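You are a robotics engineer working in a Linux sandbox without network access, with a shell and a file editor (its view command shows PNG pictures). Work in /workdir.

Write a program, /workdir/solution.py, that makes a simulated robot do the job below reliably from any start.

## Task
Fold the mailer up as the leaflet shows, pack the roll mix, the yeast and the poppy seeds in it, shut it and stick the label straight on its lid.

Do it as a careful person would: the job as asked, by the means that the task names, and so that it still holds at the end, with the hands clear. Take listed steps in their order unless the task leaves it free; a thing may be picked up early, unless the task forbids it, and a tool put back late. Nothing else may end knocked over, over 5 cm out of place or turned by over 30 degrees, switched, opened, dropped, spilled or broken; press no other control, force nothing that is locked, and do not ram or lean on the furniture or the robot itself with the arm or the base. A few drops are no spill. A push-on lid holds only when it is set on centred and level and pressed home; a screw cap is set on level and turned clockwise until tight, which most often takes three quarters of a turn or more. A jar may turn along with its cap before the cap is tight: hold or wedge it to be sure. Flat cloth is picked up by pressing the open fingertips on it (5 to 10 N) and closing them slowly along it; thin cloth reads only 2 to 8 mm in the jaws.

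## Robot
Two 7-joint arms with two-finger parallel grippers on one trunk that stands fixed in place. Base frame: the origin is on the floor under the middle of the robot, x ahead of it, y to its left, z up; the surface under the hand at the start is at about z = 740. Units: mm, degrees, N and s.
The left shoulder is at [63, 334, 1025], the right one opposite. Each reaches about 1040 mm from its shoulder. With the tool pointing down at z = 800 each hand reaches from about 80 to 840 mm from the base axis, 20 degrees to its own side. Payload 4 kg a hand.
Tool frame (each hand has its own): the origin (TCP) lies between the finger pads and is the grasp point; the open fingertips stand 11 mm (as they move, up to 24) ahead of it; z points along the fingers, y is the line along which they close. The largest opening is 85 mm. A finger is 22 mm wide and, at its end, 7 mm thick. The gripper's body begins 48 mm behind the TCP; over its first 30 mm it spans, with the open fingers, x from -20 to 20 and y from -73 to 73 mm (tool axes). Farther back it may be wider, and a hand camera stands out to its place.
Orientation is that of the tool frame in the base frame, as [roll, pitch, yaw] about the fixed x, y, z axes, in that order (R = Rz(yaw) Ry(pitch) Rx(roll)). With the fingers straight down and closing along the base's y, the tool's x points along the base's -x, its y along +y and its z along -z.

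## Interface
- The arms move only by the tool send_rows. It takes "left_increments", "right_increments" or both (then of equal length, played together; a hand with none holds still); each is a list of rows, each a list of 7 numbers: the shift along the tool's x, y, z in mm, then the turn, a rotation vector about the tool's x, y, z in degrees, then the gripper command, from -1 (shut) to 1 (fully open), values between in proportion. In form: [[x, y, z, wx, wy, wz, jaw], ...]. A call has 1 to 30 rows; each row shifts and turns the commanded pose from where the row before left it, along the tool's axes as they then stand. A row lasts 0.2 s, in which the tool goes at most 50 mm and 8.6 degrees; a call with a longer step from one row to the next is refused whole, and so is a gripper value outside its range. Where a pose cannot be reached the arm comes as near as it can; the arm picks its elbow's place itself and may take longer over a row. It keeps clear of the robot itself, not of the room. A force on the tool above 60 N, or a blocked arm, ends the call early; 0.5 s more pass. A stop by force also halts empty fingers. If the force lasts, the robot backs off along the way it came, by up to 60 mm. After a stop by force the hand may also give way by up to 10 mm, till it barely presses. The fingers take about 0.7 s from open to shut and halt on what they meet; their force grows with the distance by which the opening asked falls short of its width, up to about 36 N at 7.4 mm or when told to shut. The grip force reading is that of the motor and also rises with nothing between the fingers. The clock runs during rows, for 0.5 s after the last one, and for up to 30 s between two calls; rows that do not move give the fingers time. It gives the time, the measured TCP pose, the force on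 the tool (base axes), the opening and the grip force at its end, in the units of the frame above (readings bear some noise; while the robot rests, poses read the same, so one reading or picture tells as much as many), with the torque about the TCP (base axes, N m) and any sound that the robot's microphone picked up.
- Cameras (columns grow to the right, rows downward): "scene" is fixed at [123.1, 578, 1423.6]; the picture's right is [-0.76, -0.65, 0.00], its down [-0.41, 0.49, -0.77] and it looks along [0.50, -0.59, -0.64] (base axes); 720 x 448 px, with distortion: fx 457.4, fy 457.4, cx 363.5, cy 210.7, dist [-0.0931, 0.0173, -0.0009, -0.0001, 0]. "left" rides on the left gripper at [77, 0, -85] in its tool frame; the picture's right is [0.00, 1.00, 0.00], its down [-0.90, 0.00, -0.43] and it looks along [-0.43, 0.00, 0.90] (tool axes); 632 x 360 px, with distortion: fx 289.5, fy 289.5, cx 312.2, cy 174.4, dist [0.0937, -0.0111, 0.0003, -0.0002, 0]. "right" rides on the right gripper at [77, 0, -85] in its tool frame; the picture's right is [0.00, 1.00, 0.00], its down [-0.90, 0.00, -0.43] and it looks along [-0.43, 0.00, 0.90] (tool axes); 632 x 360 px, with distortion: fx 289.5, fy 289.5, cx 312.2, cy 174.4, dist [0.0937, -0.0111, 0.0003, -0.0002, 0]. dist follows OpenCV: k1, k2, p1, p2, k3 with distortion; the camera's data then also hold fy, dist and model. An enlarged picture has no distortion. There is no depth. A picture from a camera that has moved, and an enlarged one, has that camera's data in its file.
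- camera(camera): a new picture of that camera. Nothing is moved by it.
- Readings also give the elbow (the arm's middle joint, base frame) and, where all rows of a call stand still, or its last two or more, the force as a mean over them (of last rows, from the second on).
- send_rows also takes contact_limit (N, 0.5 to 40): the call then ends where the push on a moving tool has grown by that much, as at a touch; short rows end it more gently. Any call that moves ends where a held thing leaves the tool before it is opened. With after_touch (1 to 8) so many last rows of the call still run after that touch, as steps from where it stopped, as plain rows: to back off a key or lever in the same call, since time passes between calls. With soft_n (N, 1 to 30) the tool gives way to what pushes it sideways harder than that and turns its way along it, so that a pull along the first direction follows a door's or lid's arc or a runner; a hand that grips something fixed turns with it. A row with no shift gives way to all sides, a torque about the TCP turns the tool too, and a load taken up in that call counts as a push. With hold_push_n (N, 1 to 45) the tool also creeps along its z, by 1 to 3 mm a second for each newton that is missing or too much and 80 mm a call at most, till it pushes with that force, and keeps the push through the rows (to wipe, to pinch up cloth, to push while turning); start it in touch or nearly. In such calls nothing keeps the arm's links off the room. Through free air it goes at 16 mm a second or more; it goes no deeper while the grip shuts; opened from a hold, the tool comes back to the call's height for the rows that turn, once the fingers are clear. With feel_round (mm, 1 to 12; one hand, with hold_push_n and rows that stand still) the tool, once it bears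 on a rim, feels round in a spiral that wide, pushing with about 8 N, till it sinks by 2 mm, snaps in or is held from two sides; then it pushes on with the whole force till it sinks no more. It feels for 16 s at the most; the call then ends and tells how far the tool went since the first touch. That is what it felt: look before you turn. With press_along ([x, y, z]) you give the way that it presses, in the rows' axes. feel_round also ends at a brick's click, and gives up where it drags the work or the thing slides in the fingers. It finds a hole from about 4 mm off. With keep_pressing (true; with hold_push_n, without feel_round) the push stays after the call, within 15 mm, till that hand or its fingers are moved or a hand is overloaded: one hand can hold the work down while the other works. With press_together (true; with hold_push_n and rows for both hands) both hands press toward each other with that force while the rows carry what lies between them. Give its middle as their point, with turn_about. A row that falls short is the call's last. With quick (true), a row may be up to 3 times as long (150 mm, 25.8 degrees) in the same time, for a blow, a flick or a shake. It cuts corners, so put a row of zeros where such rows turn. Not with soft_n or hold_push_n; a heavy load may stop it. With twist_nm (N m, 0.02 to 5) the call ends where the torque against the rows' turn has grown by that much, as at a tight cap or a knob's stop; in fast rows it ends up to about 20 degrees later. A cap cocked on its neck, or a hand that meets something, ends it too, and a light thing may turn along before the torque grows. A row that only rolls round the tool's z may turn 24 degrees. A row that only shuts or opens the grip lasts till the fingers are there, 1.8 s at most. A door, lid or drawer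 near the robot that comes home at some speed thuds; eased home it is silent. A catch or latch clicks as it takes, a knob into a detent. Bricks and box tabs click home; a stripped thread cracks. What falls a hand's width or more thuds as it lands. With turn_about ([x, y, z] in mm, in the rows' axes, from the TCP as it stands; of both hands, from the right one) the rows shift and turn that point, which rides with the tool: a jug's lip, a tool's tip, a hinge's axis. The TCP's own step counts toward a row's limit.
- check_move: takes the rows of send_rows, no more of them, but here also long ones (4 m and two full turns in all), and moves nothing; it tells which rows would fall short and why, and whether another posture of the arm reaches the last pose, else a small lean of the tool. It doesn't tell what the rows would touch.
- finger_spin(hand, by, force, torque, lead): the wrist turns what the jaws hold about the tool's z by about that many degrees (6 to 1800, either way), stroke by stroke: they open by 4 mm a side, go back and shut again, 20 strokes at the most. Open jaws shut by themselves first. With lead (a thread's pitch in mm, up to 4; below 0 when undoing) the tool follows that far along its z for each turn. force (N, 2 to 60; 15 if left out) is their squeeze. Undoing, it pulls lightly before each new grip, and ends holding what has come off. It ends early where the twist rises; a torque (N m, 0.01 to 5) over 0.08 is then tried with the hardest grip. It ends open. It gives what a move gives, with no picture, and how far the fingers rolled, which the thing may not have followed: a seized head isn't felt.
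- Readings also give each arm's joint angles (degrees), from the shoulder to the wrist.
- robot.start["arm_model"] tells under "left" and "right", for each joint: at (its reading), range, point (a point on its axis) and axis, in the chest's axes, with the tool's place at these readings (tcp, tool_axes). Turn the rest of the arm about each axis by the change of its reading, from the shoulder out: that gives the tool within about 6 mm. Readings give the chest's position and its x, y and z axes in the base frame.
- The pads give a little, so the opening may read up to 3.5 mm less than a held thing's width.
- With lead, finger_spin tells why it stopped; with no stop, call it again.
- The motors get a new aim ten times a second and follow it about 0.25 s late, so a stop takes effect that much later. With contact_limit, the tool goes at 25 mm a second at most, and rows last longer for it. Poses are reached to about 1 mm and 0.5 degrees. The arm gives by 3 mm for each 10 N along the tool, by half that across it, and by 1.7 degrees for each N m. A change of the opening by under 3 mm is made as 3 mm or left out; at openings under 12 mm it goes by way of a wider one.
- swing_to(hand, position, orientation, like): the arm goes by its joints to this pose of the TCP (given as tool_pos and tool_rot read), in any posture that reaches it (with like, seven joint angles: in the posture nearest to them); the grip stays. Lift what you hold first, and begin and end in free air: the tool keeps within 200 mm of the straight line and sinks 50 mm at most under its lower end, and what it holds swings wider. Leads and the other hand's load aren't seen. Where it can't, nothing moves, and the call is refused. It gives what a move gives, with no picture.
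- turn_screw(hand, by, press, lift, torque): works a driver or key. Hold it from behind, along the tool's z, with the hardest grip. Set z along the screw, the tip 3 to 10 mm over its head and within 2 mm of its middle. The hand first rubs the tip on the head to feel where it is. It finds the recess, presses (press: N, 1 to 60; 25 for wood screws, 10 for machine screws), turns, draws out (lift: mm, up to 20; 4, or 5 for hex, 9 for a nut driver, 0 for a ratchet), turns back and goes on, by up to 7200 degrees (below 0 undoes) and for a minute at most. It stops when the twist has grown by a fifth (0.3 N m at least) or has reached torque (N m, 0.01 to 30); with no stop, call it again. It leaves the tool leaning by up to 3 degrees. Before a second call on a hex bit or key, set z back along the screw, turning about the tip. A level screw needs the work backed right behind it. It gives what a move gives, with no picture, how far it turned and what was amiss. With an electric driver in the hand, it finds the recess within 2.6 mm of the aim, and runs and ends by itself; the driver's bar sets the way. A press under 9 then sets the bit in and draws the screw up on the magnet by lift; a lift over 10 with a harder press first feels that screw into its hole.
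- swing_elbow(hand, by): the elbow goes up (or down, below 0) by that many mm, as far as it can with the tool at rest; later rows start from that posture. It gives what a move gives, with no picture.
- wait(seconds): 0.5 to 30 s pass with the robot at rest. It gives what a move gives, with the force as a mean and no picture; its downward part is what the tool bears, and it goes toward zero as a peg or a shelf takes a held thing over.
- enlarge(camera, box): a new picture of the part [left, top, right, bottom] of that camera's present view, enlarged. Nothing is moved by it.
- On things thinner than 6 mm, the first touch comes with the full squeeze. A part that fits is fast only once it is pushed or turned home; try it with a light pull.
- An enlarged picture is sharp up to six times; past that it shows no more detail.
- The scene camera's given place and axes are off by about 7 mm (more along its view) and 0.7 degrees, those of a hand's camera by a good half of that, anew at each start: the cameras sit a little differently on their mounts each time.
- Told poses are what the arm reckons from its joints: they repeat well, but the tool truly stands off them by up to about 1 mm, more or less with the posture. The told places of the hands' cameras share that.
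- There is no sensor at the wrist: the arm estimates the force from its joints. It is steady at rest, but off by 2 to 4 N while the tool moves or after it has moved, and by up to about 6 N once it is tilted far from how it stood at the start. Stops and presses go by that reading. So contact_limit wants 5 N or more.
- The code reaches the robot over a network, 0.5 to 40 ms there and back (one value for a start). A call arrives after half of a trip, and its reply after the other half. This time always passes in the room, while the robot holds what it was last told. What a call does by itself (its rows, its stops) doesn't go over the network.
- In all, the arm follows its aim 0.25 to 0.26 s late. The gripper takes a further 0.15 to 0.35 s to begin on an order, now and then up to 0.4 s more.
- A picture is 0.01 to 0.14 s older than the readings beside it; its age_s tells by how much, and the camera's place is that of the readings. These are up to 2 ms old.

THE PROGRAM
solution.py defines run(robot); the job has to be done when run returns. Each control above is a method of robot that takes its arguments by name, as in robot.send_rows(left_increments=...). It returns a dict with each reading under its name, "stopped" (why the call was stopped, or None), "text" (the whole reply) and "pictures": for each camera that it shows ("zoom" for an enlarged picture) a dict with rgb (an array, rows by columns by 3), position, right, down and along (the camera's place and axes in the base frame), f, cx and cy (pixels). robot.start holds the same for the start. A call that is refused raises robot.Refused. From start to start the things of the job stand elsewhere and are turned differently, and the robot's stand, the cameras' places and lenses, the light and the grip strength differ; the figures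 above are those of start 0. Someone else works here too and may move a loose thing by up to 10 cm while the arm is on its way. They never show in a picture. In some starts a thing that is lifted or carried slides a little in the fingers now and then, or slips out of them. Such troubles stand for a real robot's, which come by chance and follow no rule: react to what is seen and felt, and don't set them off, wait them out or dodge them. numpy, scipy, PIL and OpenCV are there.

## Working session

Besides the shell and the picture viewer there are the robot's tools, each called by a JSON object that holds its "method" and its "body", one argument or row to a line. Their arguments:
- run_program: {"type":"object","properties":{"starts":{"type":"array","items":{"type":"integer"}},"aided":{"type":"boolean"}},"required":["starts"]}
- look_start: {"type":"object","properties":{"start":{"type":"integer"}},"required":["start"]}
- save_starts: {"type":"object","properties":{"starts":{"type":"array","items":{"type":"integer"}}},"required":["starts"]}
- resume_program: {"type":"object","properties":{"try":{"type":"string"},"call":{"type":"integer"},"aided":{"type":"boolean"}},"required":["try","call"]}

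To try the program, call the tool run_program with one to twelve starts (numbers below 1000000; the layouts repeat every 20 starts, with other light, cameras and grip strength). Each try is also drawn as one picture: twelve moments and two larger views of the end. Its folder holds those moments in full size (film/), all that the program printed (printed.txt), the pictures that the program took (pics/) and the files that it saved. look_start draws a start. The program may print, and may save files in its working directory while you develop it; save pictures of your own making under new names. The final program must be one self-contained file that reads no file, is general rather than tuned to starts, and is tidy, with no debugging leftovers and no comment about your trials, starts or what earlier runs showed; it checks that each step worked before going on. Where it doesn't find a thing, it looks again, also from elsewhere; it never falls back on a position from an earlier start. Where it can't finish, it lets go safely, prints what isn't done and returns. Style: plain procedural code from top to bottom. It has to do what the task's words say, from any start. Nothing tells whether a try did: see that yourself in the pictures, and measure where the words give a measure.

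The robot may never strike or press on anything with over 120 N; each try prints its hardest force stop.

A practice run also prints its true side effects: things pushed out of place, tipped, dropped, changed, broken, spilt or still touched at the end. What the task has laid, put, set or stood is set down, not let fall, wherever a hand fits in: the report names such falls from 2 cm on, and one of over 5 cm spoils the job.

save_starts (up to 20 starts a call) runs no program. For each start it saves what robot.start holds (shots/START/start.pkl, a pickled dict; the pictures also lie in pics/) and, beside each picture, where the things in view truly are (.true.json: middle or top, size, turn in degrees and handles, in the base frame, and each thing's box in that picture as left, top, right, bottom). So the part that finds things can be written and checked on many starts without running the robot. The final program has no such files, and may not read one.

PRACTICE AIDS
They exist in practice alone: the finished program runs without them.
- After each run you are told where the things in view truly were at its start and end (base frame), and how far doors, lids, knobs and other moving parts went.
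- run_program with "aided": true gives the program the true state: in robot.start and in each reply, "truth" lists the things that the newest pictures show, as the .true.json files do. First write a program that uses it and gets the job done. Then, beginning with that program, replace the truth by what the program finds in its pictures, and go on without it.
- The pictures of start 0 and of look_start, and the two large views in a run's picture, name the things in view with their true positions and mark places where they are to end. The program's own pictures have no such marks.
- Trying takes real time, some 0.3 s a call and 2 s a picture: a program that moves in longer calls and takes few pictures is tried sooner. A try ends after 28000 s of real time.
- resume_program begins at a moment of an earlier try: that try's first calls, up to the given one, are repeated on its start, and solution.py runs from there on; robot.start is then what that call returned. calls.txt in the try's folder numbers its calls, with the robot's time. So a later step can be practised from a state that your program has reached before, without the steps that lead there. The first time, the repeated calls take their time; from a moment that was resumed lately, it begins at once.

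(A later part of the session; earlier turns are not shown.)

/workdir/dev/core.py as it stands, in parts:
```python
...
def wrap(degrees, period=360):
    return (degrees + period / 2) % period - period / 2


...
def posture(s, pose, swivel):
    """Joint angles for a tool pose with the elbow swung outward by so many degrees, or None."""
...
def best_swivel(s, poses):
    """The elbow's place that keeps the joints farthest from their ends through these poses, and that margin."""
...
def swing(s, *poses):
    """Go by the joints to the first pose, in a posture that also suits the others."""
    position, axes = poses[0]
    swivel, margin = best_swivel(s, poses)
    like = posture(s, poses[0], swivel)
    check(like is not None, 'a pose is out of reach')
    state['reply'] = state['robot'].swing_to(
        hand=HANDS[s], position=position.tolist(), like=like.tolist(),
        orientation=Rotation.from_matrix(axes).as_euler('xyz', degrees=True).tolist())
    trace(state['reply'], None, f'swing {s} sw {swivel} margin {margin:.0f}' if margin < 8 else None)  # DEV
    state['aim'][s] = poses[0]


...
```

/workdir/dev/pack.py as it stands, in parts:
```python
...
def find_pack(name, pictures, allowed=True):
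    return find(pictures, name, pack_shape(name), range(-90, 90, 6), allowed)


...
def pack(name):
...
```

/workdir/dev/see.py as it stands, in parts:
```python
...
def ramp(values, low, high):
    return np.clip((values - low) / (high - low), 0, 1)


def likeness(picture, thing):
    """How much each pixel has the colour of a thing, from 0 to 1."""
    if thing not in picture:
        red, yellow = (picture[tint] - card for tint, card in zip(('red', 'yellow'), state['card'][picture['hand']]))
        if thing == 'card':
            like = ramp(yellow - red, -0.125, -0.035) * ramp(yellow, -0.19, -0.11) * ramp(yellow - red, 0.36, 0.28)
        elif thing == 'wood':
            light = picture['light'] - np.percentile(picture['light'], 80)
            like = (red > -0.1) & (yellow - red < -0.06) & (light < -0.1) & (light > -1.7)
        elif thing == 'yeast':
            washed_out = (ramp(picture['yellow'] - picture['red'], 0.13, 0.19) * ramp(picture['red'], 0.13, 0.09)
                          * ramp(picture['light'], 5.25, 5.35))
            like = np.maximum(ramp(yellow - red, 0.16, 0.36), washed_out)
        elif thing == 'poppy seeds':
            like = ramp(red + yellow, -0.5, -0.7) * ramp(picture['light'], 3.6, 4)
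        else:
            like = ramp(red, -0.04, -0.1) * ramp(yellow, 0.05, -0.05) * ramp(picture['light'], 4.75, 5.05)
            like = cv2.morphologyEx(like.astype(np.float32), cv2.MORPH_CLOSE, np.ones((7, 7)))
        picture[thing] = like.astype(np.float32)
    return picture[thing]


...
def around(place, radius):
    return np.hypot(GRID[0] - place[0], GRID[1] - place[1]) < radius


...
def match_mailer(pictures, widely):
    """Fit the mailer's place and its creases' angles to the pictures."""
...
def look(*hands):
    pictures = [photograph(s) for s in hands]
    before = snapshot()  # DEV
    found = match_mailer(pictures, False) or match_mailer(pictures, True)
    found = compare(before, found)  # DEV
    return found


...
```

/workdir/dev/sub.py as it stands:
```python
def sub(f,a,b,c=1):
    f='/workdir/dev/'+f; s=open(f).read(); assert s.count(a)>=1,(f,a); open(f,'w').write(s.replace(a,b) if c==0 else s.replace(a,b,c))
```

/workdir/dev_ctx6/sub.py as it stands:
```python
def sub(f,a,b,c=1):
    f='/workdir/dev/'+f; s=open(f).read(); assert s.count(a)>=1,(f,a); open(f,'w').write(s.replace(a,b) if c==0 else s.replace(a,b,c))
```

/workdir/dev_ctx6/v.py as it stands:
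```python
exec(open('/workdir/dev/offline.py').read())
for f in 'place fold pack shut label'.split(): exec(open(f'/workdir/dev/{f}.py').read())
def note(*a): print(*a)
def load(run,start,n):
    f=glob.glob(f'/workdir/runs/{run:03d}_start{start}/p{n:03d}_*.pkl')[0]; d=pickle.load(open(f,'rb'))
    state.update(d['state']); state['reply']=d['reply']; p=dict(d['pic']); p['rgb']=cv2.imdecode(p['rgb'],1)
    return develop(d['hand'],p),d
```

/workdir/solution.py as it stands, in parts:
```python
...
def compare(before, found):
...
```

```bash
cd /workdir/dev && python3 - <<'E'
from sub import sub
sub('see.py',"""        if thing == 'card':
            like = ramp(yellow - red, -0.125""","""        blue = ramp(picture['red'] + picture['yellow'], -0.08, -0.16)
        if thing == 'card':
            like = ramp(yellow - red, -0.125""")
sub('see.py',"ramp(picture['red'], 0.13, 0.09)","ramp(picture['red'], 0.1, 0.06)")
sub('see.py',"like = ramp(red + yellow, -0.5, -0.7) * ramp(picture['light'], 3.6, 4)","like = ramp(red + yellow, -0.5, -0.7) * ramp(picture['light'], 3.6, 4) * blue")
sub('see.py',"ramp(picture['light'], 4.75, 5.05)\n","ramp(picture['light'], 4.75, 5.05) * (1 - blue)\n")
E
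cat > /tmp/t.py <<'E'
exec(open('/workdir/dev/v.py').read())
def found_note(*a): print('   ',*a)
import sys
for r,s in ((56,38),(56,21),(56,29),(54,3)):
  for f in sorted(glob.glob(f'/workdir/runs/{r:03d}_start{s}/p0*_1[012]pack.pkl')):
    n=int(f.split('/')[-1][1:4]); p,d=load(r,s,n)
    if p['hand']!=-1: continue
    name={'10':'roll mix','11':'yeast','12':'poppy seeds'}[f.split('_')[-1][:2]]
    t=d['truth'].get(name)
    if not t: continue
    def found_note(thing,place,score,matched,doubt): print(s,n,thing,f's={score:.2f} m={matched:.2f} d={doubt[:2].max():.1f}',place[:2]-t['centre'][:2],round(wrap(place[2]-t['yaw'],180)),'camz',round(p['position'][2]-740))
    if p['position'][2]>740+130: find_pack(name,[p],around(t['centre'],170))
E
python3 /tmp/t.py
```

```text
38 35 roll mix s=0.97 m=1.00 d=0.6 [-0.2  1.4] 0 camz 374
38 36 roll mix s=0.92 m=0.90 d=0.2 [1.  0.8] 0 camz 178
38 40 roll mix s=0.92 m=0.83 d=0.8 [3.1 2. ] 0 camz 375
38 42 roll mix s=0.94 m=0.49 d=0.8 [-1.   1.3] 0 camz 350
38 44 roll mix s=0.93 m=0.83 d=0.7 [3.1 1. ] -1 camz 375
38 46 yeast s=0.88 m=1.00 d=0.9 [-0.6  1.7] -1 camz 375
38 47 yeast s=0.88 m=0.72 d=0.3 [0.  1.2] 0 camz 164
38 48 yeast s=0.80 m=0.97 d=0.8 [-0.2  1.7] 2 camz 375
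38 49 yeast s=0.89 m=0.71 d=0.3 [0.2 1.3] 0 camz 164
38 50 yeast s=0.86 m=0.95 d=0.8 [0.1 1.5] 2 camz 374
38 51 yeast s=0.87 m=0.72 d=0.3 [0.2 1.6] 0 camz 163
38 52 yeast s=0.91 m=1.00 d=0.7 [-0.2  1.3] 1 camz 374
38 53 yeast s=0.89 m=0.72 d=0.3 [0.2 1.5] 0 camz 164
38 54 yeast s=0.88 m=1.00 d=0.8 [-0.1  1.6] 1 camz 375
38 55 yeast s=0.90 m=0.72 d=0.3 [0.2 1.3] 0 camz 164
38 56 yeast s=0.86 m=1.00 d=0.8 [-0.3  2. ] 1 camz 375
38 57 yeast s=0.85 m=0.70 d=0.3 [-0.   1.5] 0 camz 164
38 58 yeast s=0.89 m=1.00 d=0.7 [-0.1  1.7] 0 camz 375
38 59 yeast s=0.88 m=0.71 d=0.3 [0.3 1.6] 0 camz 163
38 60 yeast s=0.86 m=0.89 d=0.8 [0.4 1. ] 2 camz 374
38 61 yeast s=0.89 m=0.72 d=0.3 [0.1 1.3] 0 camz 164
38 63 yeast s=0.90 m=1.00 d=0.7 [0.1 1.5] 1 camz 375
38 64 yeast s=0.89 m=0.71 d=0.3 [0.3 1.5] 0 camz 164
38 65 yeast s=0.87 m=1.00 d=0.8 [0.  1.5] 2 camz 375
38 66 yeast s=0.89 m=0.71 d=0.3 [0.3 1.4] 0 camz 164
38 67 yeast s=0.88 m=1.00 d=0.8 [-0.1  1.6] 1 camz 376
38 68 yeast s=0.89 m=0.72 d=0.3 [0.2 1.2] 0 camz 164
38 69 yeast s=0.89 m=1.00 d=0.7 [0.1 1.2] 1 camz 375
38 70 yeast s=0.86 m=0.71 d=0.3 [0.1 1.6] 0 camz 164
38 71 yeast s=0.90 m=1.00 d=0.7 [-0.2  1.5] 0 camz 376
38 72 yeast s=0.90 m=0.72 d=0.3 [0.1 1.5] 0 camz 164
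38 73 yeast s=0.88 m=1.00 d=0.7 [0.1 1.7] 0 camz 376
38 74 yeast s=0.89 m=0.71 d=0.3 [0.2 1.7] 0 camz 165
38 75 yeast s=0.90 m=1.00 d=0.7 [-0.2  1.3] 1 camz 375
38 76 yeast s=0.89 m=0.71 d=0.3 [0.3 1.5] 0 camz 164
38 77 yeast s=0.87 m=1.00 d=0.8 [-0.2  1.9] 1 camz 375
38 78 yeast s=0.87 m=0.72 d=0.3 [-0.   1.5] 0 camz 164
38 80 yeast s=0.87 m=1.00 d=0.8 [-0.3  1.7] 1 camz 375
38 81 yeast s=0.85 m=0.67 d=0.3 [0.  1.3] 0 camz 164
38 82 yeast s=0.90 m=1.00 d=0.7 [0.  1.1] 1 camz 375
38 83 yeast s=0.89 m=0.71 d=0.3 [0.1 1.7] 0 camz 164
38 84 yeast s=0.88 m=0.97 d=0.8 [0.  1.1] 1 camz 375
38 85 yeast s=0.87 m=0.72 d=0.3 [0.  1.5] 0 camz 165
38 86 yeast s=0.84 m=1.00 d=0.8 [-0.1  1.7] 2 camz 375
38 87 yeast s=0.88 m=0.70 d=0.3 [0.  1.7] 0 camz 164
38 88 yeast s=0.89 m=1.00 d=0.8 [-0.1  1.8] 1 camz 375
38 89 yeast s=0.87 m=0.72 d=0.3 [0.1 1.5] 0 camz 164
38 90 yeast s=0.88 m=0.97 d=0.8 [0.3 1.1] 1 camz 375
38 91 yeast s=0.88 m=0.71 d=0.3 [0.2 1.2] 0 camz 164
38 92 yeast s=0.85 m=0.95 d=0.8 [-0.2  1.8] 1 camz 375
38 93 yeast s=0.88 m=0.72 d=0.3 [0.2 1.5] 0 camz 164
38 94 yeast s=0.85 m=1.00 d=0.8 [-0.3  1.9] 1 camz 376
38 95 yeast s=0.86 m=0.72 d=0.3 [0.  1.3] 0 camz 164
21 36 roll mix s=0.95 m=1.00 d=0.6 [-0.5 -1. ] 0 camz 375
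21 37 roll mix s=0.86 m=0.85 d=0.2 [ 0.1 -1.1] 0 camz 178
21 41 roll mix s=0.86 m=0.84 d=0.8 [-0.6 -0.8] 0 camz 376
21 43 roll mix s=0.87 m=0.49 d=0.7 [-0.8 -1.4] 0 camz 350
21 45 roll mix s=0.85 m=0.81 d=0.8 [ 3.5 -1. ] -1 camz 375
21 47 yeast s=0.93 m=1.00 d=0.7 [ 0.6 -1.4] -1 camz 375
21 48 yeast s=0.89 m=0.50 d=0.3 [ 0.5 -1.6] 0 camz 164
21 51 yeast s=0.99 m=1.00 d=0.7 [ 1.2 -1.4] 1 camz 375
21 53 poppy seeds s=0.90 m=0.70 d=0.9 [ 2.4 -1.5] 0 camz 376
21 54 poppy seeds s=0.94 m=0.68 d=0.4 [ 0.7 -1.3] 0 camz 165
21 57 poppy seeds s=0.77 m=0.65 d=1.0 [ 6.  -1.8] 0 camz 375
29 35 roll mix s=0.95 m=1.00 d=0.6 [-0.9  0.8] 0 camz 376
29 36 roll mix s=0.93 m=0.85 d=0.2 [-0.5 -0.2] 0 camz 178
29 40 roll mix s=0.88 m=0.81 d=0.7 [2.8 0.9] 0 camz 375
29 42 roll mix s=0.90 m=0.49 d=0.7 [-1.2  0.9] 0 camz 350
29 44 roll mix s=0.91 m=0.84 d=0.7 [2.3 0.6] 0 camz 374
29 46 yeast s=0.95 m=1.00 d=0.8 [-0.3  1.8] -1 camz 375
29 47 yeast s=0.96 m=0.68 d=0.3 [-0.9  1. ] 0 camz 164
29 50 yeast s=0.98 m=1.00 d=0.7 [-0.1  1.3] -1 camz 376
29 52 poppy seeds s=0.92 m=0.82 d=0.9 [1.3 1.4] 0 camz 376
29 53 poppy seeds s=0.90 m=0.58 d=0.5 [-0.2  0.7] 0 camz 164
29 56 poppy seeds s=0.78 m=0.55 d=0.9 [-1.7  0.7] 0 camz 376
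```

```bash
cd /workdir/dev && cat undef.py && cat > final.sh <<'E'
#!/bin/sh
# the clean, self-contained program
cd /workdir/dev
cat head.py core.py see.py place.py fold.py pack.py shut.py label.py main.py | grep -v '# DEV$' > ../solution.py
python3 -m py_compile ../solution.py; python3 undef.py ../solution.py; python3 unused.py ../solution.py; wc -l ../solution.py; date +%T
E
chmod +x final.sh
cat > head.py <<'E'
"""Fold a mailer from its flat blank, pack it, shut it and stick the label on its lid.

The hand cameras find everything: a model of the mailer's panels is fitted to their pictures before and after each step.
A hand, like the side of the mailer that it works on, is named by s: 1 for the right and -1 for the left.
"""
E
cat > unused.py <<'E'
import ast,sys,re
src=open(sys.argv[1]).read(); t=ast.parse(src)
loads={n.id for n in ast.walk(t) if isinstance(n,ast.Name) and isinstance(n.ctx,ast.Load)}
for n in t.body:
    names=[n.name] if isinstance(n,(ast.FunctionDef,ast.ClassDef)) else [x.id for a in getattr(n,'targets',[]) for x in ast.walk(a) if isinstance(x,ast.Name)]
    for x in names:
        if x not in loads and x!='run': print('unused',x)
for f in ast.walk(t):
    if isinstance(f,ast.FunctionDef):
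        l={n.id for n in ast.walk(f) if isinstance(n,ast.Name) and isinstance(n.ctx,ast.Load)}
        s={n.id for n in ast.walk(f) if isinstance(n,ast.Name) and isinstance(n.ctx,ast.Store)}|{a.arg for a in f.args.args}
        for x in s-l-{'_'}: print('unused local',f.name,x)
print('long lines',sum(len(l)>140 for l in src.splitlines()),max(map(len,src.splitlines())))
E
python3 - <<'E'
from sub import sub
sub('see.py',"""    found = match_mailer(pictures, False) or match_mailer(pictures, True)
    found = compare(before, found)  # DEV
    return found
""","""    return compare(before, match_mailer(pictures, False) or match_mailer(pictures, True))  # DEV
    return match_mailer(pictures, False) or match_mailer(pictures, True)
""")
E
./final.sh; grep -n -i "dev\b\|truth\|note(" ../solution.py
```

```text
import ast,sys,builtins
t=ast.parse(open(sys.argv[1]).read()); D=set(dir(builtins)); U=set()
for n in ast.walk(t):
    if isinstance(n,(ast.FunctionDef,ast.ClassDef)): D.add(n.name)
    elif isinstance(n,ast.arg): D.add(n.arg)
    elif isinstance(n,ast.alias): D.add((n.asname or n.name).split('.')[0])
    elif isinstance(n,ast.ExceptHandler) and n.name: D.add(n.name)
    elif isinstance(n,ast.Name): (U if isinstance(n.ctx,ast.Load) else D).add(n.id)
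if U-D: print('UNDEFINED',U-D)
un=[n.name for n in t.body if isinstance(n,ast.FunctionDef) and n.name not in U and n.name!='run']
if un: print('unused',un)
unused local swing margin
long lines 2 145
1613 ../solution.py
02:42:36
```

```bash
cd /workdir/dev && python3 - <<'E'
from sub import sub
sub('core.py',"""    swivel, margin = best_swivel(s, poses)
    like = posture(s, poses[0], swivel)
""","""    like = posture(s, poses[0], best_swivel(s, poses)[0])
""")
sub('core.py',"""f'swing {s} sw {swivel} margin {margin:.0f}' if margin < 8 else None)  # DEV""","""f'swing {s} {best_swivel(s, poses)}' if best_swivel(s, poses)[1] < 8 else None)  # DEV""")
E
./final.sh; cp -r /workdir/dev /workdir/dev_ctx7
```

```text
long lines 2 145
1612 ../solution.py
02:42:49
```

{"method": "run_program", "body": {
  "starts": [100,102,107,108,110,111,112,113]
}}

```text
start 100: the program ran to its end; ended at 1289 s after 737 calls; force stops 0; side effects: none; picture: runs/059_start100/film.png
truly, at the start (base frame, mm): mailer middle [496.0, 42.0, 741.0], turned -88.0 degrees; roll mix middle [765.0, 245.0, 756.0], turned 35.0 degrees; mailer inside top [500.0, 43.0, 743.0], turned -88.0 degrees; yeast middle [458.0, 318.0, 750.0], turned -99.0 degrees; poppy seeds middle [640.0, 270.0, 750.0], turned -116.0 degrees; label middle [695.0, -220.0, 815.0], turned -124.0 degrees; mailer right inner wall middle [504.0, -149.0, 741.0], turned to 0.0 degrees (shut 90.0, open 0.0); mailer right wall top middle [503.0, -117.0, 741.0], turned to 0.0 degrees (shut 90.0, open 0.0); mailer right outer wall middle [501.0, -85.0, 741.0], turned to -0.0 degrees (shut 90.0, open 0.0); mailer right back ear middle [588.0, -75.0, 741.0], turned to 0.0 degrees (shut 90.0, open 0.0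); mailer right front ear middle [414.0, -82.0, 741.0], turned to -0.0 degrees (shut 90.0, open 0.0); label feeder middle [724.0, -239.0, 777.0], turned -124.0 degrees; mailer right lid wing middle [676.0, -59.0, 741.0], turned to 0.0 degrees (shut 90.0, open 0.0); mailer left inner wall middle [489.0, 234.0, 741.0], turned to 0.0 degrees (shut 90.0, open 0.0); mailer back wall middle [584.0, 46.0, 741.0], turned to -0.0 degrees (shut 90.0, open 0.0); mailer front wall middle [409.0, 39.0, 741.0], turned to 0.0 degrees (shut 90.0, open 0.0)
truly, at the end (base frame, mm): label middle [561.0, 156.0, 799.0], turned -89.0 degrees; mailer left wall top middle [558.0, 275.0, 800.0], turned to 84.3 degrees (shut 90.0, open 0.0); mailer right wall top middle [562.0, 85.0, 800.0], turned to 82.1 degrees (shut 90.0, open 0.0); mailer left outer wall middle [558.0, 278.0, 771.0], turned to 89.5 degrees (shut 90.0, open 0.0); mailer right outer wall middle [562.0, 81.0, 771.0], turned to 89.6 degrees (shut 90.0, open 0.0); mailer left inner wall middle [558.0, 271.0, 772.0], turned to 94.9 degrees (shut 90.0, open 0.0); mailer right inner wall middle [562.0, 88.0, 772.0], turned to 97.1 degrees (shut 90.0, open 0.0); mailer left lid wing middle [559.0, 265.0, 776.0], turned to 96.1 degrees (shut 90.0, open 0.0); mailer right lid wing middle [562.0, 95.0, 776.0], turned to 96.6 degrees (shut 90.0, open 0.0); label feeder middle [724.0, -239.0, 777.0], turned -124.0 degrees; mailer front wall middle [501.0, 179.0, 770.0], turned to 89.6 degrees (shut 90.0, open 0.0); mailer tuck flap middle [504.0, 179.0, 769.0], turned to 88.0 degrees (shut 90.0, open 0.0); mailer lid middle [561.0, 180.0, 797.0], turned to 91.5 degrees (shut 90.0, open 0.0)
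truly, parts that move: mailer right inner wall turns from 90 (shut) to 0 (open) degrees: 0 at the start, 0 to 140.1 on the way, 97.1 at the end; mailer right wall top turns from 90 (shut) to 0 (open) degrees: 0 at the start, -3.1 to 85.3 on the way, 82.1 at the end; mailer right outer wall turns from 90 (shut) to 0 (open) degrees: -0 at the start, -0.4 to 90.5 on the way, 89.6 at the end; mailer right back ear turns from 90 (shut) to 0 (open) degrees: 0 at the start, -66.3 to 121.9 on the way, 89.5 at the end; mailer right front ear turns from 90 (shut) to 0 (open) degrees: -0 at the start, -30.3 to 121.2 on the way, 89.5 at the end; mailer right lid wing turns from 90 (shut) to 0 (open) degrees: 0 at the start, 0 to 163 on the way, 96.6 at the end; mailer left inner wall turns from 90 (shut) to 0 (open) degrees: 0 at the start, 0 to 140.2 on the way, 94.9 at the end; mailer back wall turns from 90 (shut) to 0 (open) degrees: -0 at the start, -0 to 158.9 on the way, 90.8 at the end
The mailer is folded, packed, shut and labelled.

start 102: the program ran to its end; ended at 1303 s after 744 calls; force stops 0; side effects: none; picture: runs/059_start102/film.png
truly, at the start (base frame, mm): mailer middle [369.0, -78.0, 741.0], turned -85.0 degrees; roll mix middle [643.0, 185.0, 756.0], turned 33.0 degrees; mailer inside top [373.0, -78.0, 743.0], turned -85.0 degrees; yeast middle [664.0, 75.0, 750.0], turned 73.0 degrees; poppy seeds middle [575.0, 280.0, 750.0], turned -177.0 degrees; label middle [630.0, -336.0, 815.0], turned -74.0 degrees; mailer right back ear middle [466.0, -192.0, 741.0], turned to 0.0 degrees (shut 90.0, open 0.0); mailer right lid wing middle [554.0, -171.0, 741.0], turned to 0.0 degrees (shut 90.0, open 0.0); mailer right outer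 wall middle [380.0, -205.0, 741.0], turned to -0.0 degrees (shut 90.0, open 0.0); mailer right wall top middle [383.0, -238.0, 741.0], turned to 0.0 degrees (shut 90.0, open 0.0); mailer right inner wall middle [385.0, -269.0, 741.0], turned to 0.0 degrees (shut 90.0, open 0.0); label feeder middle [664.0, -326.0, 777.0], turned -74.0 degrees; mailer back wall middle [457.0, -71.0, 741.0], turned to -0.0 degrees (shut 90.0, open 0.0); mailer lid middle [543.0, -64.0, 741.0], turned to -0.0 degrees (shut 90.0, open 0.0); mailer tuck flap middle [626.0, -57.0, 741.0], turned to -0.0 degrees (shut 90.0, open 0.0); mailer left inner wall middle [353.0, 113.0, 741.0], turned to 0.0 degrees (shut 90.0, open 0.0)
truly, at the end (base frame, mm): label middle [560.0, 48.0, 799.0], turned -90.0 degrees; mailer left wall top middle [558.0, 167.0, 800.0], turned to 90.2 degrees (shut 90.0, open 0.0); mailer right wall top middle [559.0, -23.0, 800.0], turned to 84.5 degrees (shut 90.0, open 0.0); label feeder middle [664.0, -326.0, 777.0], turned -74.0 degrees; mailer left outer wall middle [558.0, 171.0, 771.0], turned to 89.5 degrees (shut 90.0, open 0.0); mailer right outer wall middle [559.0, -26.0, 771.0], turned to 89.5 degrees (shut 90.0, open 0.0); mailer left inner wall middle [558.0, 164.0, 771.0], turned to 89.0 degrees (shut 90.0, open 0.0); mailer right inner wall middle [559.0, -19.0, 772.0], turned to 94.8 degrees (shut 90.0, open 0.0); mailer left lid wing middle [558.0, 157.0, 776.0], turned to 96.6 degrees (shut 90.0, open 0.0); mailer right lid wing middle [560.0, -13.0, 776.0], turned to 94.9 degrees (shut 90.0, open 0.0); mailer front wall middle [499.0, 72.0, 770.0], turned to 89.6 degrees (shut 90.0, open 0.0); mailer tuck flap middle [502.0, 72.0, 769.0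], turned to 88.0 degrees (shut 90.0, open 0.0); mailer lid middle [559.0, 72.0, 797.0], turned to 91.5 degrees (shut 90.0, open 0.0)
truly, parts that move: mailer right back ear turns from 90 (shut) to 0 (open) degrees: 0 at the start, -61.3 to 121.7 on the way, 89.5 at the end; mailer right lid wing turns from 90 (shut) to 0 (open) degrees: 0 at the start, -0.8 to 160.2 on the way, 94.9 at the end; mailer right outer wall turns from 90 (shut) to 0 (open) degrees: -0 at the start, -0.1 to 90.5 on the way, 89.5 at the end; mailer right wall top turns from 90 (shut) to 0 (open) degrees: 0 at the start, -3.1 to 87.1 on the way, 84.5 at the end; mailer right inner wall turns from 90 (shut) to 0 (open) degrees: 0 at the start, 0 to 140 on the way, 94.8 at the end; mailer back wall turns from 90 (shut) to 0 (open) degrees: -0 at the start, -0 to 157.1 on the way, 90.8 at the end; mailer lid turns from 90 (shut) to 0 (open) degrees: -0 at the start, -6.8 to 91.5 on the way, 91.5 at the end; mailer tuck flap turns from 90 (shut) to 0 (open) degrees: -0 at the start, -0 to 115.6 on the way, 88 at the end
The mailer is folded, packed, shut and labelled.

start 107: the program ran to its end; ended at 1314 s after 741 calls; force stops 0; side effects: none; picture: runs/059_start107/film.png
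truly, at the start (base frame, mm): mailer middle [509.0, -124.0, 741.0], turned -95.0 degrees; roll mix middle [707.0, 158.0, 756.0], turned 92.0 degrees; mailer inside top [513.0, -124.0, 743.0], turned -95.0 degrees; yeast middle [423.0, 126.0, 750.0], turned -47.0 degrees; poppy seeds middle [525.0, 281.0, 750.0], turned 145.0 degrees; label middle [567.0, -449.0, 815.0], turned -55.0 degrees; label feeder middle [596.0, -429.0, 777.0], turned -55.0 degrees; mailer right inner wall middle [491.0, -314.0, 741.0], turned to 0.0 degrees (shut 90.0, open 0.0); mailer right wall top middle [494.0, -283.0, 741.0], turned to 0.0 degrees (shut 90.0, open 0.0); mailer right back ear middle [584.0, -252.0, 741.0], turned to 0.0 degrees (shut 90.0, open 0.0); mailer right outer wall middle [497.0, -251.0, 741.0], turned to -0.0 degrees (shut 90.0, open 0.0); mailer right lid wing middle [674.0, -248.0, 741.0], turned to 0.0 degrees (shut 90.0, open 0.0); mailer right front ear middle [411.0, -236.0, 741.0], turned to -0.0 degrees (shut 90.0, open 0.0); mailer back wall middle [597.0, -132.0, 741.0], turned to -0.0 degrees (shut 90.0, open 0.0); mailer lid middle [683.0, -140.0, 741.0], turned to -0.0 degrees (shut 90.0, open 0.0); mailer front wall middle [421.0, -115.0, 741.0], turned to 0.0 degrees (shut 90.0, open 0.0)
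truly, at the end (base frame, mm): label middle [559.0, 44.0, 799.0], turned -91.0 degrees; label feeder middle [596.0, -429.0, 777.0], turned -55.0 degrees; mailer right wall top middle [559.0, -27.0, 800.0], turned to 88.0 degrees (shut 90.0, open 0.0); mailer left wall top middle [563.0, 163.0, 800.0], turned to 86.1 degrees (shut 90.0, open 0.0); mailer right outer wall middle [559.0, -31.0, 771.0], turned to 89.5 degrees (shut 90.0, open 0.0); mailer left outer wall middle [563.0, 166.0, 771.0], turned to 89.5 degrees (shut 90.0, open 0.0); mailer right inner wall middle [559.0, -23.0, 771.0], turned to 91.3 degrees (shut 90.0, open 0.0); mailer right lid wing middle [560.0, -17.0, 776.0], turned to 95.1 degrees (shut 90.0, open 0.0); mailer left inner wall middle [563.0, 159.0, 771.0], turned to 93.2 degrees (shut 90.0, open 0.0); mailer left lid wing middle [563.0, 153.0, 776.0], turned to 95.2 degrees (shut 90.0, open 0.0); mailer front wall middle [502.0, 69.0, 770.0], turned to 89.5 degrees (shut 90.0, open 0.0); mailer tuck flap middle [505.0, 69.0, 769.0], turned to 88.0 degrees (shut 90.0, open 0.0); mailer lid middle [562.0, 68.0, 797.0], turned to 91.5 degrees (shut 90.0, open 0.0)
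truly, parts that move: mailer right inner wall turns from 90 (shut) to 0 (open) degrees: 0 at the start, 0 to 140.4 on the way, 91.3 at the end; mailer right wall top turns from 90 (shut) to 0 (open) degrees: 0 at the start, -3 to 89.7 on the way, 88 at the end; mailer right back ear turns from 90 (shut) to 0 (open) degrees: 0 at the start, -62.4 to 123 on the way, 89.5 at the end; mailer right outer wall turns from 90 (shut) to 0 (open) degrees: -0 at the start, -0.1 to 90.5 on the way, 89.5 at the end; mailer right lid wing turns from 90 (shut) to 0 (open) degrees: 0 at the start, -0.8 to 160.2 on the way, 95.1 at the end; mailer right front ear turns from 90 (shut) to 0 (open) degrees: -0 at the start, -34.5 to 121.2 on the way, 89.5 at the end; mailer back wall turns from 90 (shut) to 0 (open) degrees: -0 at the start, -0 to 157.6 on the way, 90.8 at the end; mailer lid turns from 90 (shut) to 0 (open) degrees: -0 at the start, -6.9 to 91.5 on the way, 91.5 at the end
The mailer is folded, packed, shut and labelled.

start 108: the program ran to its end; ended at 1461 s after 875 calls; force stops 0; side effects: none; picture: runs/059_start108/film.png
truly, at the start (base frame, mm): mailer middle [541.0, 52.0, 741.0], turned 141.0 degrees; roll mix middle [550.0, 260.0, 756.0], turned -107.0 degrees; mailer inside top [539.0, 49.0, 743.0], turned 141.0 degrees; yeast middle [423.0, 306.0, 750.0], turned 62.0 degrees; poppy seeds middle [513.0, 451.0, 750.0], turned -94.0 degrees; label middle [474.0, -325.0, 815.0], turned -91.0 degrees; mailer lid middle [433.0, -84.0, 741.0], turned to -0.0 degrees (shut 90.0, open 0.0); mailer back wall middle [486.0, -17.0, 741.0], turned to -0.0 degrees (shut 90.0, open 0.0); mailer left lid wing middle [516.0, -153.0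, 741.0], turned to 0.0 degrees (shut 90.0, open 0.0); mailer right lid wing middle [347.0, -18.0, 741.0], turned to 0.0 degrees (shut 90.0, open 0.0); mailer tuck flap middle [381.0, -149.0, 741.0], turned to -0.0 degrees (shut 90.0, open 0.0); mailer left back ear middle [582.0, -91.0, 741.0], turned to 0.0 degrees (shut 90.0, open 0.0); mailer right back ear middle [393.0, 60.0, 741.0], turned to 0.0 degrees (shut 90.0, open 0.0); mailer left outer wall middle [641.0, -27.0, 741.0], turned to -0.0 degrees (shut 90.0, open 0.0); mailer right front ear middle [501.0, 195.0, 741.0], turned to -0.0 degrees (shut 90.0, open 0.0); mailer right outer wall middle [442.0, 132.0, 741.0], turned to -0.0 degrees (shut 90.0, open 0.0)
truly, at the end (base frame, mm): label middle [564.0, 52.0, 799.0], turned -90.0 degrees; label feeder middle [509.0, -326.0, 777.0], turned -91.0 degrees; mailer right wall top middle [559.0, -21.0, 800.0], turned to 86.4 degrees (shut 90.0, open 0.0); mailer left wall top middle [562.0, 170.0, 800.0], turned to 85.6 degrees (shut 90.0, open 0.0); mailer right outer wall middle [559.0, -24.0, 771.0], turned to 89.5 degrees (shut 90.0, open 0.0); mailer left outer wall middle [562.0, 173.0, 771.0], turned to 89.5 degrees (shut 90.0, open 0.0); mailer right inner wall middle [559.0, -17.0, 771.0], turned to 92.9 degrees (shut 90.0, open 0.0); mailer right lid wing middle [559.0, -10.0, 776.0], turned to 97.3 degrees (shut 90.0, open 0.0); mailer left inner wall middle [562.0, 166.0, 772.0], turned to 93.7 degrees (shut 90.0, open 0.0); mailer left lid wing middle [562.0, 160.0, 776.0], turned to 95.2 degrees (shut 90.0, open 0.0); mailer front wall middle [501.0, 75.0, 770.0], turned to 89.4 degrees (shut 90.0, open 0.0); mailer tuck flap middle [504.0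, 75.0, 769.0], turned to 88.0 degrees (shut 90.0, open 0.0); mailer lid middle [561.0, 74.0, 797.0], turned to 91.5 degrees (shut 90.0, open 0.0)
truly, parts that move: mailer lid turns from 90 (shut) to 0 (open) degrees: -0 at the start, -6.6 to 91.5 on the way, 91.5 at the end; mailer back wall turns from 90 (shut) to 0 (open) degrees: -0 at the start, -0 to 157.1 on the way, 90.8 at the end; mailer left lid wing turns from 90 (shut) to 0 (open) degrees: 0 at the start, 0 to 160.5 on the way, 95.2 at the end; mailer right lid wing turns from 90 (shut) to 0 (open) degrees: 0 at the start, -0.2 to 164.5 on the way, 97.3 at the end; mailer tuck flap turns from 90 (shut) to 0 (open) degrees: -0 at the start, -0.5 to 111.1 on the way, 88 at the end; mailer left back ear turns from 90 (shut) to 0 (open) degrees: 0 at the start, -61.2 to 122 on the way, 89.5 at the end; mailer right back ear turns from 90 (shut) to 0 (open) degrees: 0 at the start, -61.2 to 122.5 on the way, 89.5 at the end; mailer left outer wall turns from 90 (shut) to 0 (open) degrees: -0 at the start, -0 to 90.5 on the way, 89.5 at the end
Could not shut the lid: the tuck flap jams.
The mailer is folded, packed, shut and labelled.

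start 110: the program ran to its end; ended at 1337 s after 769 calls; force stops 0; side effects: none; picture: runs/059_start110/film.png
truly, at the start (base frame, mm): mailer middle [358.0, -98.0, 741.0], turned -71.0 degrees; roll mix middle [605.0, 128.0, 756.0], turned 175.0 degrees; mailer inside top [362.0, -96.0, 743.0], turned -71.0 degrees; yeast middle [352.0, 286.0, 750.0], turned 120.0 degrees; poppy seeds middle [405.0, 187.0, 750.0], turned -3.0 degrees; label middle [549.0, -366.0, 815.0], turned -73.0 degrees; mailer left lid wing middle [489.0, 62.0, 741.0], turned to 0.0 degrees (shut 90.0, open 0.0); mailer right back ear middle [479.0, -184.0, 741.0], turned to 0.0 degrees (shut 90.0, open 0.0); mailer right outer wall middle [399.0, -218.0, 741.0], turned to -0.0 degrees (shut 90.0, open 0.0); mailer right wall top middle [410.0, -249.0, 741.0], turned to 0.0 degrees (shut 90.0, open 0.0); mailer back wall middle [442.0, -69.0, 741.0], turned to -0.0 degrees (shut 90.0, open 0.0); mailer right inner wall middle [420.0, -279.0, 741.0], turned to 0.0 degrees (shut 90.0, open 0.0); mailer right lid wing middle [559.0, -143.0, 741.0], turned to 0.0 degrees (shut 90.0, open 0.0); mailer left back ear middle [401.0, 45.0, 741.0], turned to 0.0 degrees (shut 90.0, open 0.0); mailer right front ear middle [315.0, -240.0, 741.0], turned to -0.0 degrees (shut 90.0, open 0.0); mailer lid middle [523.0, -41.0, 741.0], turned to -0.0 degrees (shut 90.0, open 0.0)
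truly, at the end (base frame, mm): label middle [563.0, 53.0, 799.0], turned -87.0 degrees; label feeder middle [583.0, -355.0, 777.0], turned -73.0 degrees; mailer left wall top middle [558.0, 171.0, 800.0], turned to 88.0 degrees (shut 90.0, open 0.0); mailer right wall top middle [566.0, -19.0, 800.0], turned to 85.1 degrees (shut 90.0, open 0.0); mailer left outer wall middle [558.0, 174.0, 771.0], turned to 89.5 degrees (shut 90.0, open 0.0); mailer right outer wall middle [566.0, -22.0, 771.0], turned to 89.5 degrees (shut 90.0, open 0.0); mailer left inner wall middle [559.0, 167.0, 771.0], turned to 91.3 degrees (shut 90.0, open 0.0); mailer right inner wall middle [565.0, -15.0, 772.0], turned to 94.2 degrees (shut 90.0, open 0.0); mailer right lid wing middle [566.0, -9.0, 776.0], turned to 94.5 degrees (shut 90.0, open 0.0); mailer front wall middle [503.0, 74.0, 770.0], turned to 89.6 degrees (shut 90.0, open 0.0); mailer tuck flap middle [506.0, 74.0, 769.0], turned to 88.0 degrees (shut 90.0, open 0.0); mailer lid middle [563.0, 76.0, 797.0], turned to 91.5 degrees (shut 90.0, open 0.0)
truly, parts that move: mailer left lid wing turns from 90 (shut) to 0 (open) degrees: 0 at the start, 0 to 164.3 on the way, 96.6 at the end; mailer right back ear turns from 90 (shut) to 0 (open) degrees: 0 at the start, -63.2 to 121.6 on the way, 89.5 at the end; mailer right outer wall turns from 90 (shut) to 0 (open) degrees: -0 at the start, -0.1 to 90.5 on the way, 89.5 at the end; mailer right wall top turns from 90 (shut) to 0 (open) degrees: 0 at the start, -2.9 to 87.6 on the way, 85.1 at the end; mailer back wall turns from 90 (shut) to 0 (open) degrees: -0 at the start, -0 to 157.7 on the way, 90.8 at the end; mailer right inner wall turns from 90 (shut) to 0 (open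) degrees: 0 at the start, 0 to 140.4 on the way, 94.2 at the end; mailer right lid wing turns from 90 (shut) to 0 (open) degrees: 0 at the start, -0.3 to 159.4 on the way, 94.5 at the end; mailer left back ear turns from 90 (shut) to 0 (open) degrees: 0 at the start, -63.2 to 126.3 on the way, 89.5 at the end
The mailer is folded, packed, shut and labelled.

start 111: the program ran to its end; ended at 1396 s after 809 calls; force stops 0; side effects: none; picture: runs/059_start111/film.png
truly, at the start (base frame, mm): mailer middle [477.0, 66.0, 741.0], turned -103.0 degrees; roll mix middle [711.0, 310.0, 756.0], turned -15.0 degrees; mailer inside top [481.0, 65.0, 743.0], turned -103.0 degrees; yeast middle [497.0, 369.0, 750.0], turned 64.0 degrees; poppy seeds middle [617.0, 422.0, 750.0], turned 48.0 degrees; label middle [511.0, -204.0, 815.0], turned -94.0 degrees; mailer right front ear middle [365.0, -32.0, 741.0], turned to -0.0 degrees (shut 90.0, open 0.0); mailer right outer wall middle [448.0, -58.0, 741.0], turned to -0.0 degrees (shut 90.0, open 0.0); mailer right wall top middle [441.0, -90.0, 741.0], turned to 0.0 degrees (shut 90.0, open 0.0); mailer right inner wall middle [433.0, -121.0, 741.0], turned to 0.0 degrees (shut 90.0, open 0.0); mailer left inner wall middle [521.0, 252.0, 741.0], turned to 0.0 degrees (shut 90.0, open 0.0); mailer front wall middle [392.0, 86.0, 741.0], turned to 0.0 degrees (shut 90.0, open 0.0); mailer left wall top middle [514.0, 221.0, 741.0], turned to 0.0 degrees (shut 90.0, open 0.0); mailer left front ear middle [421.0, 203.0, 741.0], turned to -0.0 degrees (shut 90.0, open 0.0); mailer left outer wall middle [506.0, 190.0, 741.0], turned to -0.0 degrees (shut 90.0, open 0.0); mailer right back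 ear middle [534.0, -72.0, 741.0], turned to 0.0 degrees (shut 90.0, open 0.0)
truly, at the end (base frame, mm): label middle [561.0, 169.0, 799.0], turned -91.0 degrees; label feeder middle [546.0, -206.0, 777.0], turned -94.0 degrees; mailer right wall top middle [560.0, 97.0, 800.0], turned to 89.0 degrees (shut 90.0, open 0.0); mailer left wall top middle [567.0, 288.0, 799.0], turned to 91.3 degrees (shut 90.0, open 0.0); mailer right outer wall middle [560.0, 94.0, 771.0], turned to 89.5 degrees (shut 90.0, open 0.0); mailer left outer wall middle [568.0, 291.0, 771.0], turned to 89.5 degrees (shut 90.0, open 0.0); mailer right inner wall middle [561.0, 101.0, 771.0], turned to 90.3 degrees (shut 90.0, open 0.0); mailer left inner wall middle [567.0, 284.0, 771.0], turned to 88.0 degrees (shut 90.0, open 0.0); mailer left lid wing middle [568.0, 278.0, 776.0], turned to 94.7 degrees (shut 90.0, open 0.0); mailer front wall middle [505.0, 195.0, 770.0], turned to 89.6 degrees (shut 90.0, open 0.0); mailer tuck flap middle [508.0, 195.0, 769.0], turned to 88.0 degrees (shut 90.0, open 0.0); mailer lid middle [565.0, 193.0, 797.0], turned to 91.5 degrees (shut 90.0, open 0.0)
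truly, parts that move: mailer right front ear turns from 90 (shut) to 0 (open) degrees: -0 at the start, -35.4 to 122.3 on the way, 89.5 at the end; mailer right outer wall turns from 90 (shut) to 0 (open) degrees: -0 at the start, -0.1 to 91.2 on the way, 89.5 at the end; mailer right wall top turns from 90 (shut) to 0 (open) degrees: 0 at the start, -2.5 to 93.8 on the way, 89 at the end; mailer right inner wall turns from 90 (shut) to 0 (open) degrees: 0 at the start, 0 to 140.3 on the way, 90.3 at the end; mailer left inner wall turns from 90 (shut) to 0 (open) degrees: 0 at the start, 0 to 140.1 on the way, 88 at the end; mailer front wall turns from 90 (shut) to 0 (open) degrees: 0 at the start, 0 to 150.1 on the way, 89.6 at the end; mailer left wall top turns from 90 (shut) to 0 (open) degrees: 0 at the start, -3 to 92.2 on the way, 91.3 at the end; mailer left front ear turns from 90 (shut) to 0 (open) degrees: -0 at the start, -35.4 to 120.8 on the way, 89.5 at the end
The mailer is folded, packed, shut and labelled.

start 112: the program crashed; ended at 48 s after 19 calls; force stops 0; side effects: none; picture: runs/059_start112/film.png
truly, at the start (base frame, mm): mailer middle [373.0, 236.0, 741.0], turned -106.0 degrees; roll mix middle [683.0, 452.0, 756.0], turned -106.0 degrees; mailer inside top [377.0, 235.0, 743.0], turned -106.0 degrees; yeast middle [511.0, 572.0, 750.0], turned -141.0 degrees; poppy seeds middle [713.0, 295.0, 750.0], turned -115.0 degrees; label middle [505.0, -227.0, 815.0], turned -64.0 degrees; mailer right inner wall middle [322.0, 51.0, 741.0], turned to 0.0 degrees (shut 90.0, open 0.0); mailer right wall top middle [330.0, 82.0, 741.0], turned to 0.0 degrees (shut 90.0, open 0.0); mailer right back ear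 middle [424.0, 96.0, 741.0], turned to 0.0 degrees (shut 90.0, open 0.0); mailer right outer wall middle [339.0, 113.0, 741.0], turned to -0.0 degrees (shut 90.0, open 0.0); mailer right lid wing middle [513.0, 85.0, 741.0], turned to 0.0 degrees (shut 90.0, open 0.0); mailer right front ear middle [257.0, 143.0, 741.0], turned to -0.0 degrees (shut 90.0, open 0.0); label feeder middle [536.0, -211.0, 777.0], turned -64.0 degrees; mailer back wall middle [458.0, 212.0, 741.0], turned to -0.0 degrees (shut 90.0, open 0.0); mailer lid middle [541.0, 189.0, 741.0], turned to -0.0 degrees (shut 90.0, open 0.0); mailer left inner wall middle [424.0, 421.0, 741.0], turned to 0.0 degrees (shut 90.0, open 0.0)
truly, at the end (base frame, mm): mailer middle [373.0, 236.0, 741.0], turned -106.0 degrees; roll mix middle [683.0, 452.0, 756.0], turned -106.0 degrees; mailer inside top [377.0, 235.0, 743.0], turned -106.0 degrees; yeast middle [511.0, 572.0, 750.0], turned -141.0 degrees; poppy seeds middle [713.0, 295.0, 750.0], turned -115.0 degrees; label middle [505.0, -227.0, 815.0], turned -64.0 degrees; mailer left back ear middle [489.0, 329.0, 741.0], turned to 0.0 degrees (shut 90.0, open 0.0); label feeder middle [536.0, -211.0, 777.0], turned -64.0 degrees; mailer left inner wall middle [424.0, 421.0, 741.0], turned to 0.0 degrees (shut 90.0, open 0.0); mailer left wall top middle [416.0, 390.0, 741.0], turned to 0.0 degrees (shut 90.0, open 0.0); mailer left outer wall middle [407.0, 359.0, 741.0], turned to -0.0 degrees (shut 90.0, open 0.0); mailer left lid wing middle [571.0, 293.0, 741.0], turned to 0.0 degrees (shut 90.0, open 0.0); mailer right lid wing middle [513.0, 85.0, 741.0], turned to 0.0 degrees (shut 90.0, open 0.0); mailer right back ear middle [424.0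, 96.0, 741.0], turned to 0.0 degrees (shut 90.0, open 0.0); mailer left front ear middle [322.0, 376.0, 741.0], turned to -0.0 degrees (shut 90.0, open 0.0); mailer back wall middle [458.0, 212.0, 741.0], turned to -0.0 degrees (shut 90.0, open 0.0)
truly, parts that move: mailer right inner wall turns from 90 (shut) to 0 (open) degrees: 0 at the start, 0 to 0 on the way, 0 at the end; mailer right wall top turns from 90 (shut) to 0 (open) degrees: 0 at the start, 0 to 0 on the way, 0 at the end; mailer right back ear turns from 90 (shut) to 0 (open) degrees: 0 at the start, 0 to 0 on the way, 0 at the end; mailer right outer wall turns from 90 (shut) to 0 (open) degrees: -0 at the start, -0 to -0 on the way, -0 at the end; mailer right lid wing turns from 90 (shut) to 0 (open) degrees: 0 at the start, 0 to 0 on the way, 0 at the end; mailer right front ear turns from 90 (shut) to 0 (open) degrees: -0 at the start, -0 to -0 on the way, -0 at the end; mailer back wall turns from 90 (shut) to 0 (open) degrees: -0 at the start, -0 to -0 on the way, -0 at the end; mailer lid turns from 90 (shut) to 0 (open) degrees: -0 at the start, -0 to -0 on the way, -0 at the end
Could not find the things: the blank is not found.
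Traceback (most recent call last):
  File "solution.py", line 1604, in run
    step(*arguments)
    ~~~~^^^^^^^^^^^^
  File "solution.py", line 721, in survey
    calibrate(pictures)
    ~~~~~~~~~^^^^^^^^^^
  File "solution.py", line 608, in calibrate
    check(matched > 0.7, 'the blank is not found')
    ~~~~~^^^^^^^^^^^^^^^^^^^^^^^^^^^^^^^^^^^^^^^^^
  File "solution.py", line 30, in check
    raise Failed(trouble)
<run_path>.Failed: the blank is not found

During handling of the above exception, another exception occurred:

Traceback (most recent call last):
  File "solution.py", line 1608, in run
    let_go()
    ~~~~~~^^
  File "solution.py", line 1594, in let_go
    park(s)
    ~~~~^^^
  File "solution.py", line 274, in park
    rest = park_pose(s, axes)
  File "solution.py", line 269, in park_pose
    return vec(400, np.clip(state['origin'][1] - s * 330, -520, 520), state['table'] + 290), upright(axes)
                            ~~~~~^^^^^^^^^^
KeyError: 'origin'

start 113: the program ran to its end; ended at 1374 s after 798 calls; force stops 1, the hardest at 60 N; side effects: none; picture: runs/059_start113/film.png
truly, at the start (base frame, mm): mailer middle [517.0, 39.0, 741.0], turned -89.0 degrees; roll mix middle [697.0, 312.0, 756.0], turned -30.0 degrees; mailer inside top [521.0, 39.0, 743.0], turned -89.0 degrees; yeast middle [460.0, 393.0, 750.0], turned -4.0 degrees; poppy seeds middle [612.0, 463.0, 750.0], turned -2.0 degrees; label middle [633.0, -195.0, 815.0], turned -65.0 degrees; mailer left inner wall middle [513.0, 231.0, 741.0], turned to 0.0 degrees (shut 90.0, open 0.0); mailer right front ear middle [432.0, -84.0, 741.0], turned to -0.0 degrees (shut 90.0, open 0.0); mailer right outer wall middle [519.0, -89.0, 741.0], turned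 to -0.0 degrees (shut 90.0, open 0.0); mailer right wall top middle [520.0, -121.0, 741.0], turned to 0.0 degrees (shut 90.0, open 0.0); mailer left wall top middle [514.0, 199.0, 741.0], turned to 0.0 degrees (shut 90.0, open 0.0); mailer right inner wall middle [520.0, -153.0, 741.0], turned to 0.0 degrees (shut 90.0, open 0.0); mailer front wall middle [429.0, 37.0, 741.0], turned to 0.0 degrees (shut 90.0, open 0.0); mailer left outer wall middle [515.0, 166.0, 741.0], turned to -0.0 degrees (shut 90.0, open 0.0); mailer right back ear middle [606.0, -80.0, 741.0], turned to 0.0 degrees (shut 90.0, open 0.0); mailer left back ear middle [601.0, 162.0, 741.0], turned to 0.0 degrees (shut 90.0, open 0.0)
truly, at the end (base frame, mm): label middle [565.0, 185.0, 799.0], turned -90.0 degrees; mailer left wall top middle [563.0, 303.0, 799.0], turned to 91.7 degrees (shut 90.0, open 0.0); mailer right wall top middle [564.0, 113.0, 800.0], turned to 83.0 degrees (shut 90.0, open 0.0); mailer left outer wall middle [562.0, 306.0, 771.0], turned to 89.5 degrees (shut 90.0, open 0.0); label feeder middle [665.0, -180.0, 777.0], turned -65.0 degrees; mailer left inner wall middle [563.0, 299.0, 771.0], turned to 87.6 degrees (shut 90.0, open 0.0); mailer right outer wall middle [564.0, 109.0, 771.0], turned to 89.6 degrees (shut 90.0, open 0.0); mailer right inner wall middle [564.0, 116.0, 772.0], turned to 96.2 degrees (shut 90.0, open 0.0); mailer right lid wing middle [564.0, 123.0, 776.0], turned to 95.4 degrees (shut 90.0, open 0.0); mailer front wall middle [504.0, 207.0, 770.0], turned to 89.4 degrees (shut 90.0, open 0.0); mailer tuck flap middle [507.0, 207.0, 769.0], turned to 88.0 degrees (shut 90.0, open 0.0); mailer lid middle [564.0, 208.0, 797.0], turned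 to 91.5 degrees (shut 90.0, open 0.0)
truly, parts that move: mailer left inner wall turns from 90 (shut) to 0 (open) degrees: 0 at the start, -0.2 to 140.4 on the way, 87.6 at the end; mailer right front ear turns from 90 (shut) to 0 (open) degrees: -0 at the start, -40.7 to 123.5 on the way, 89.5 at the end; mailer right outer wall turns from 90 (shut) to 0 (open) degrees: -0 at the start, -0.2 to 91.2 on the way, 89.6 at the end; mailer right wall top turns from 90 (shut) to 0 (open) degrees: 0 at the start, -2.5 to 84.6 on the way, 83 at the end; mailer left wall top turns from 90 (shut) to 0 (open) degrees: 0 at the start, -2.9 to 92.9 on the way, 91.7 at the end; mailer right inner wall turns from 90 (shut) to 0 (open) degrees: 0 at the start, 0 to 140.5 on the way, 96.2 at the end; mailer front wall turns from 90 (shut) to 0 (open) degrees: 0 at the start, 0 to 151.5 on the way, 89.4 at the end; mailer left outer wall turns from 90 (shut) to 0 (open) degrees: -0 at the start, -0 to 90.5 on the way, 89.5 at the end
Could not fold up and lock the left side: an arm was stopped: stopped in row 1 (right hand): the force on the tool passed its limit at 60 N (the readings are from after the stop); the commanded pose is now the measured one.
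The mailer is folded, packed, shut and labelled.
```

```bash
cd /workdir; ls runs | tail -12; ls runs/059_start112 runs/059_start112/pics runs/059_start113/film; ls runs/059_start113/pics | head -8; cat runs/059_start112/calls.txt | cut -c1-200 | head -30
```

```text
056_start26
056_start29
056_start35
056_start38
059_start100
059_start102
059_start107
059_start108
059_start110
059_start111
059_start112
059_start113
runs/059_start112:
calls.txt
film
film.png
pics
printed.txt
solution.py

runs/059_start112/pics:
000_left.json
000_left.png
000_right.json
000_right.png
000_scene.json
000_scene.png
004_right.json
004_right.png
008_left.json
008_left.png
012_left.json
012_left.png
016_left.json
016_left.png
019_right.json
019_right.png
023_right.json
023_right.png

runs/059_start113/film:
00_0s.png
01_47s.png
02_106s.png
03_147s.png
04_208s.png
05_327s.png
06_460s.png
07_712s.png
08_844s.png
09_990s.png
10_1219s.png
11_1374s.png
000_left.json
000_left.png
000_right.json
000_right.png
000_scene.json
000_scene.png
004_right.json
004_right.png
1 12.4 s swing_to
2 13.3 s send_rows
3 13.3 s camera
4 23.5 s swing_to
5 24.5 s send_rows
6 24.5 s camera
7 29.5 s swing_to
8 30.4 s send_rows
9 30.5 s camera
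10 34.3 s swing_to
11 35.2 s send_rows
12 35.3 s camera
13 39.1 s swing_to
14 40.0 s send_rows
15 40.0 s camera
16 45.1 s swing_to
17 46.0 s send_rows
18 46.0 s camera
19 48.4 s send_rows
```

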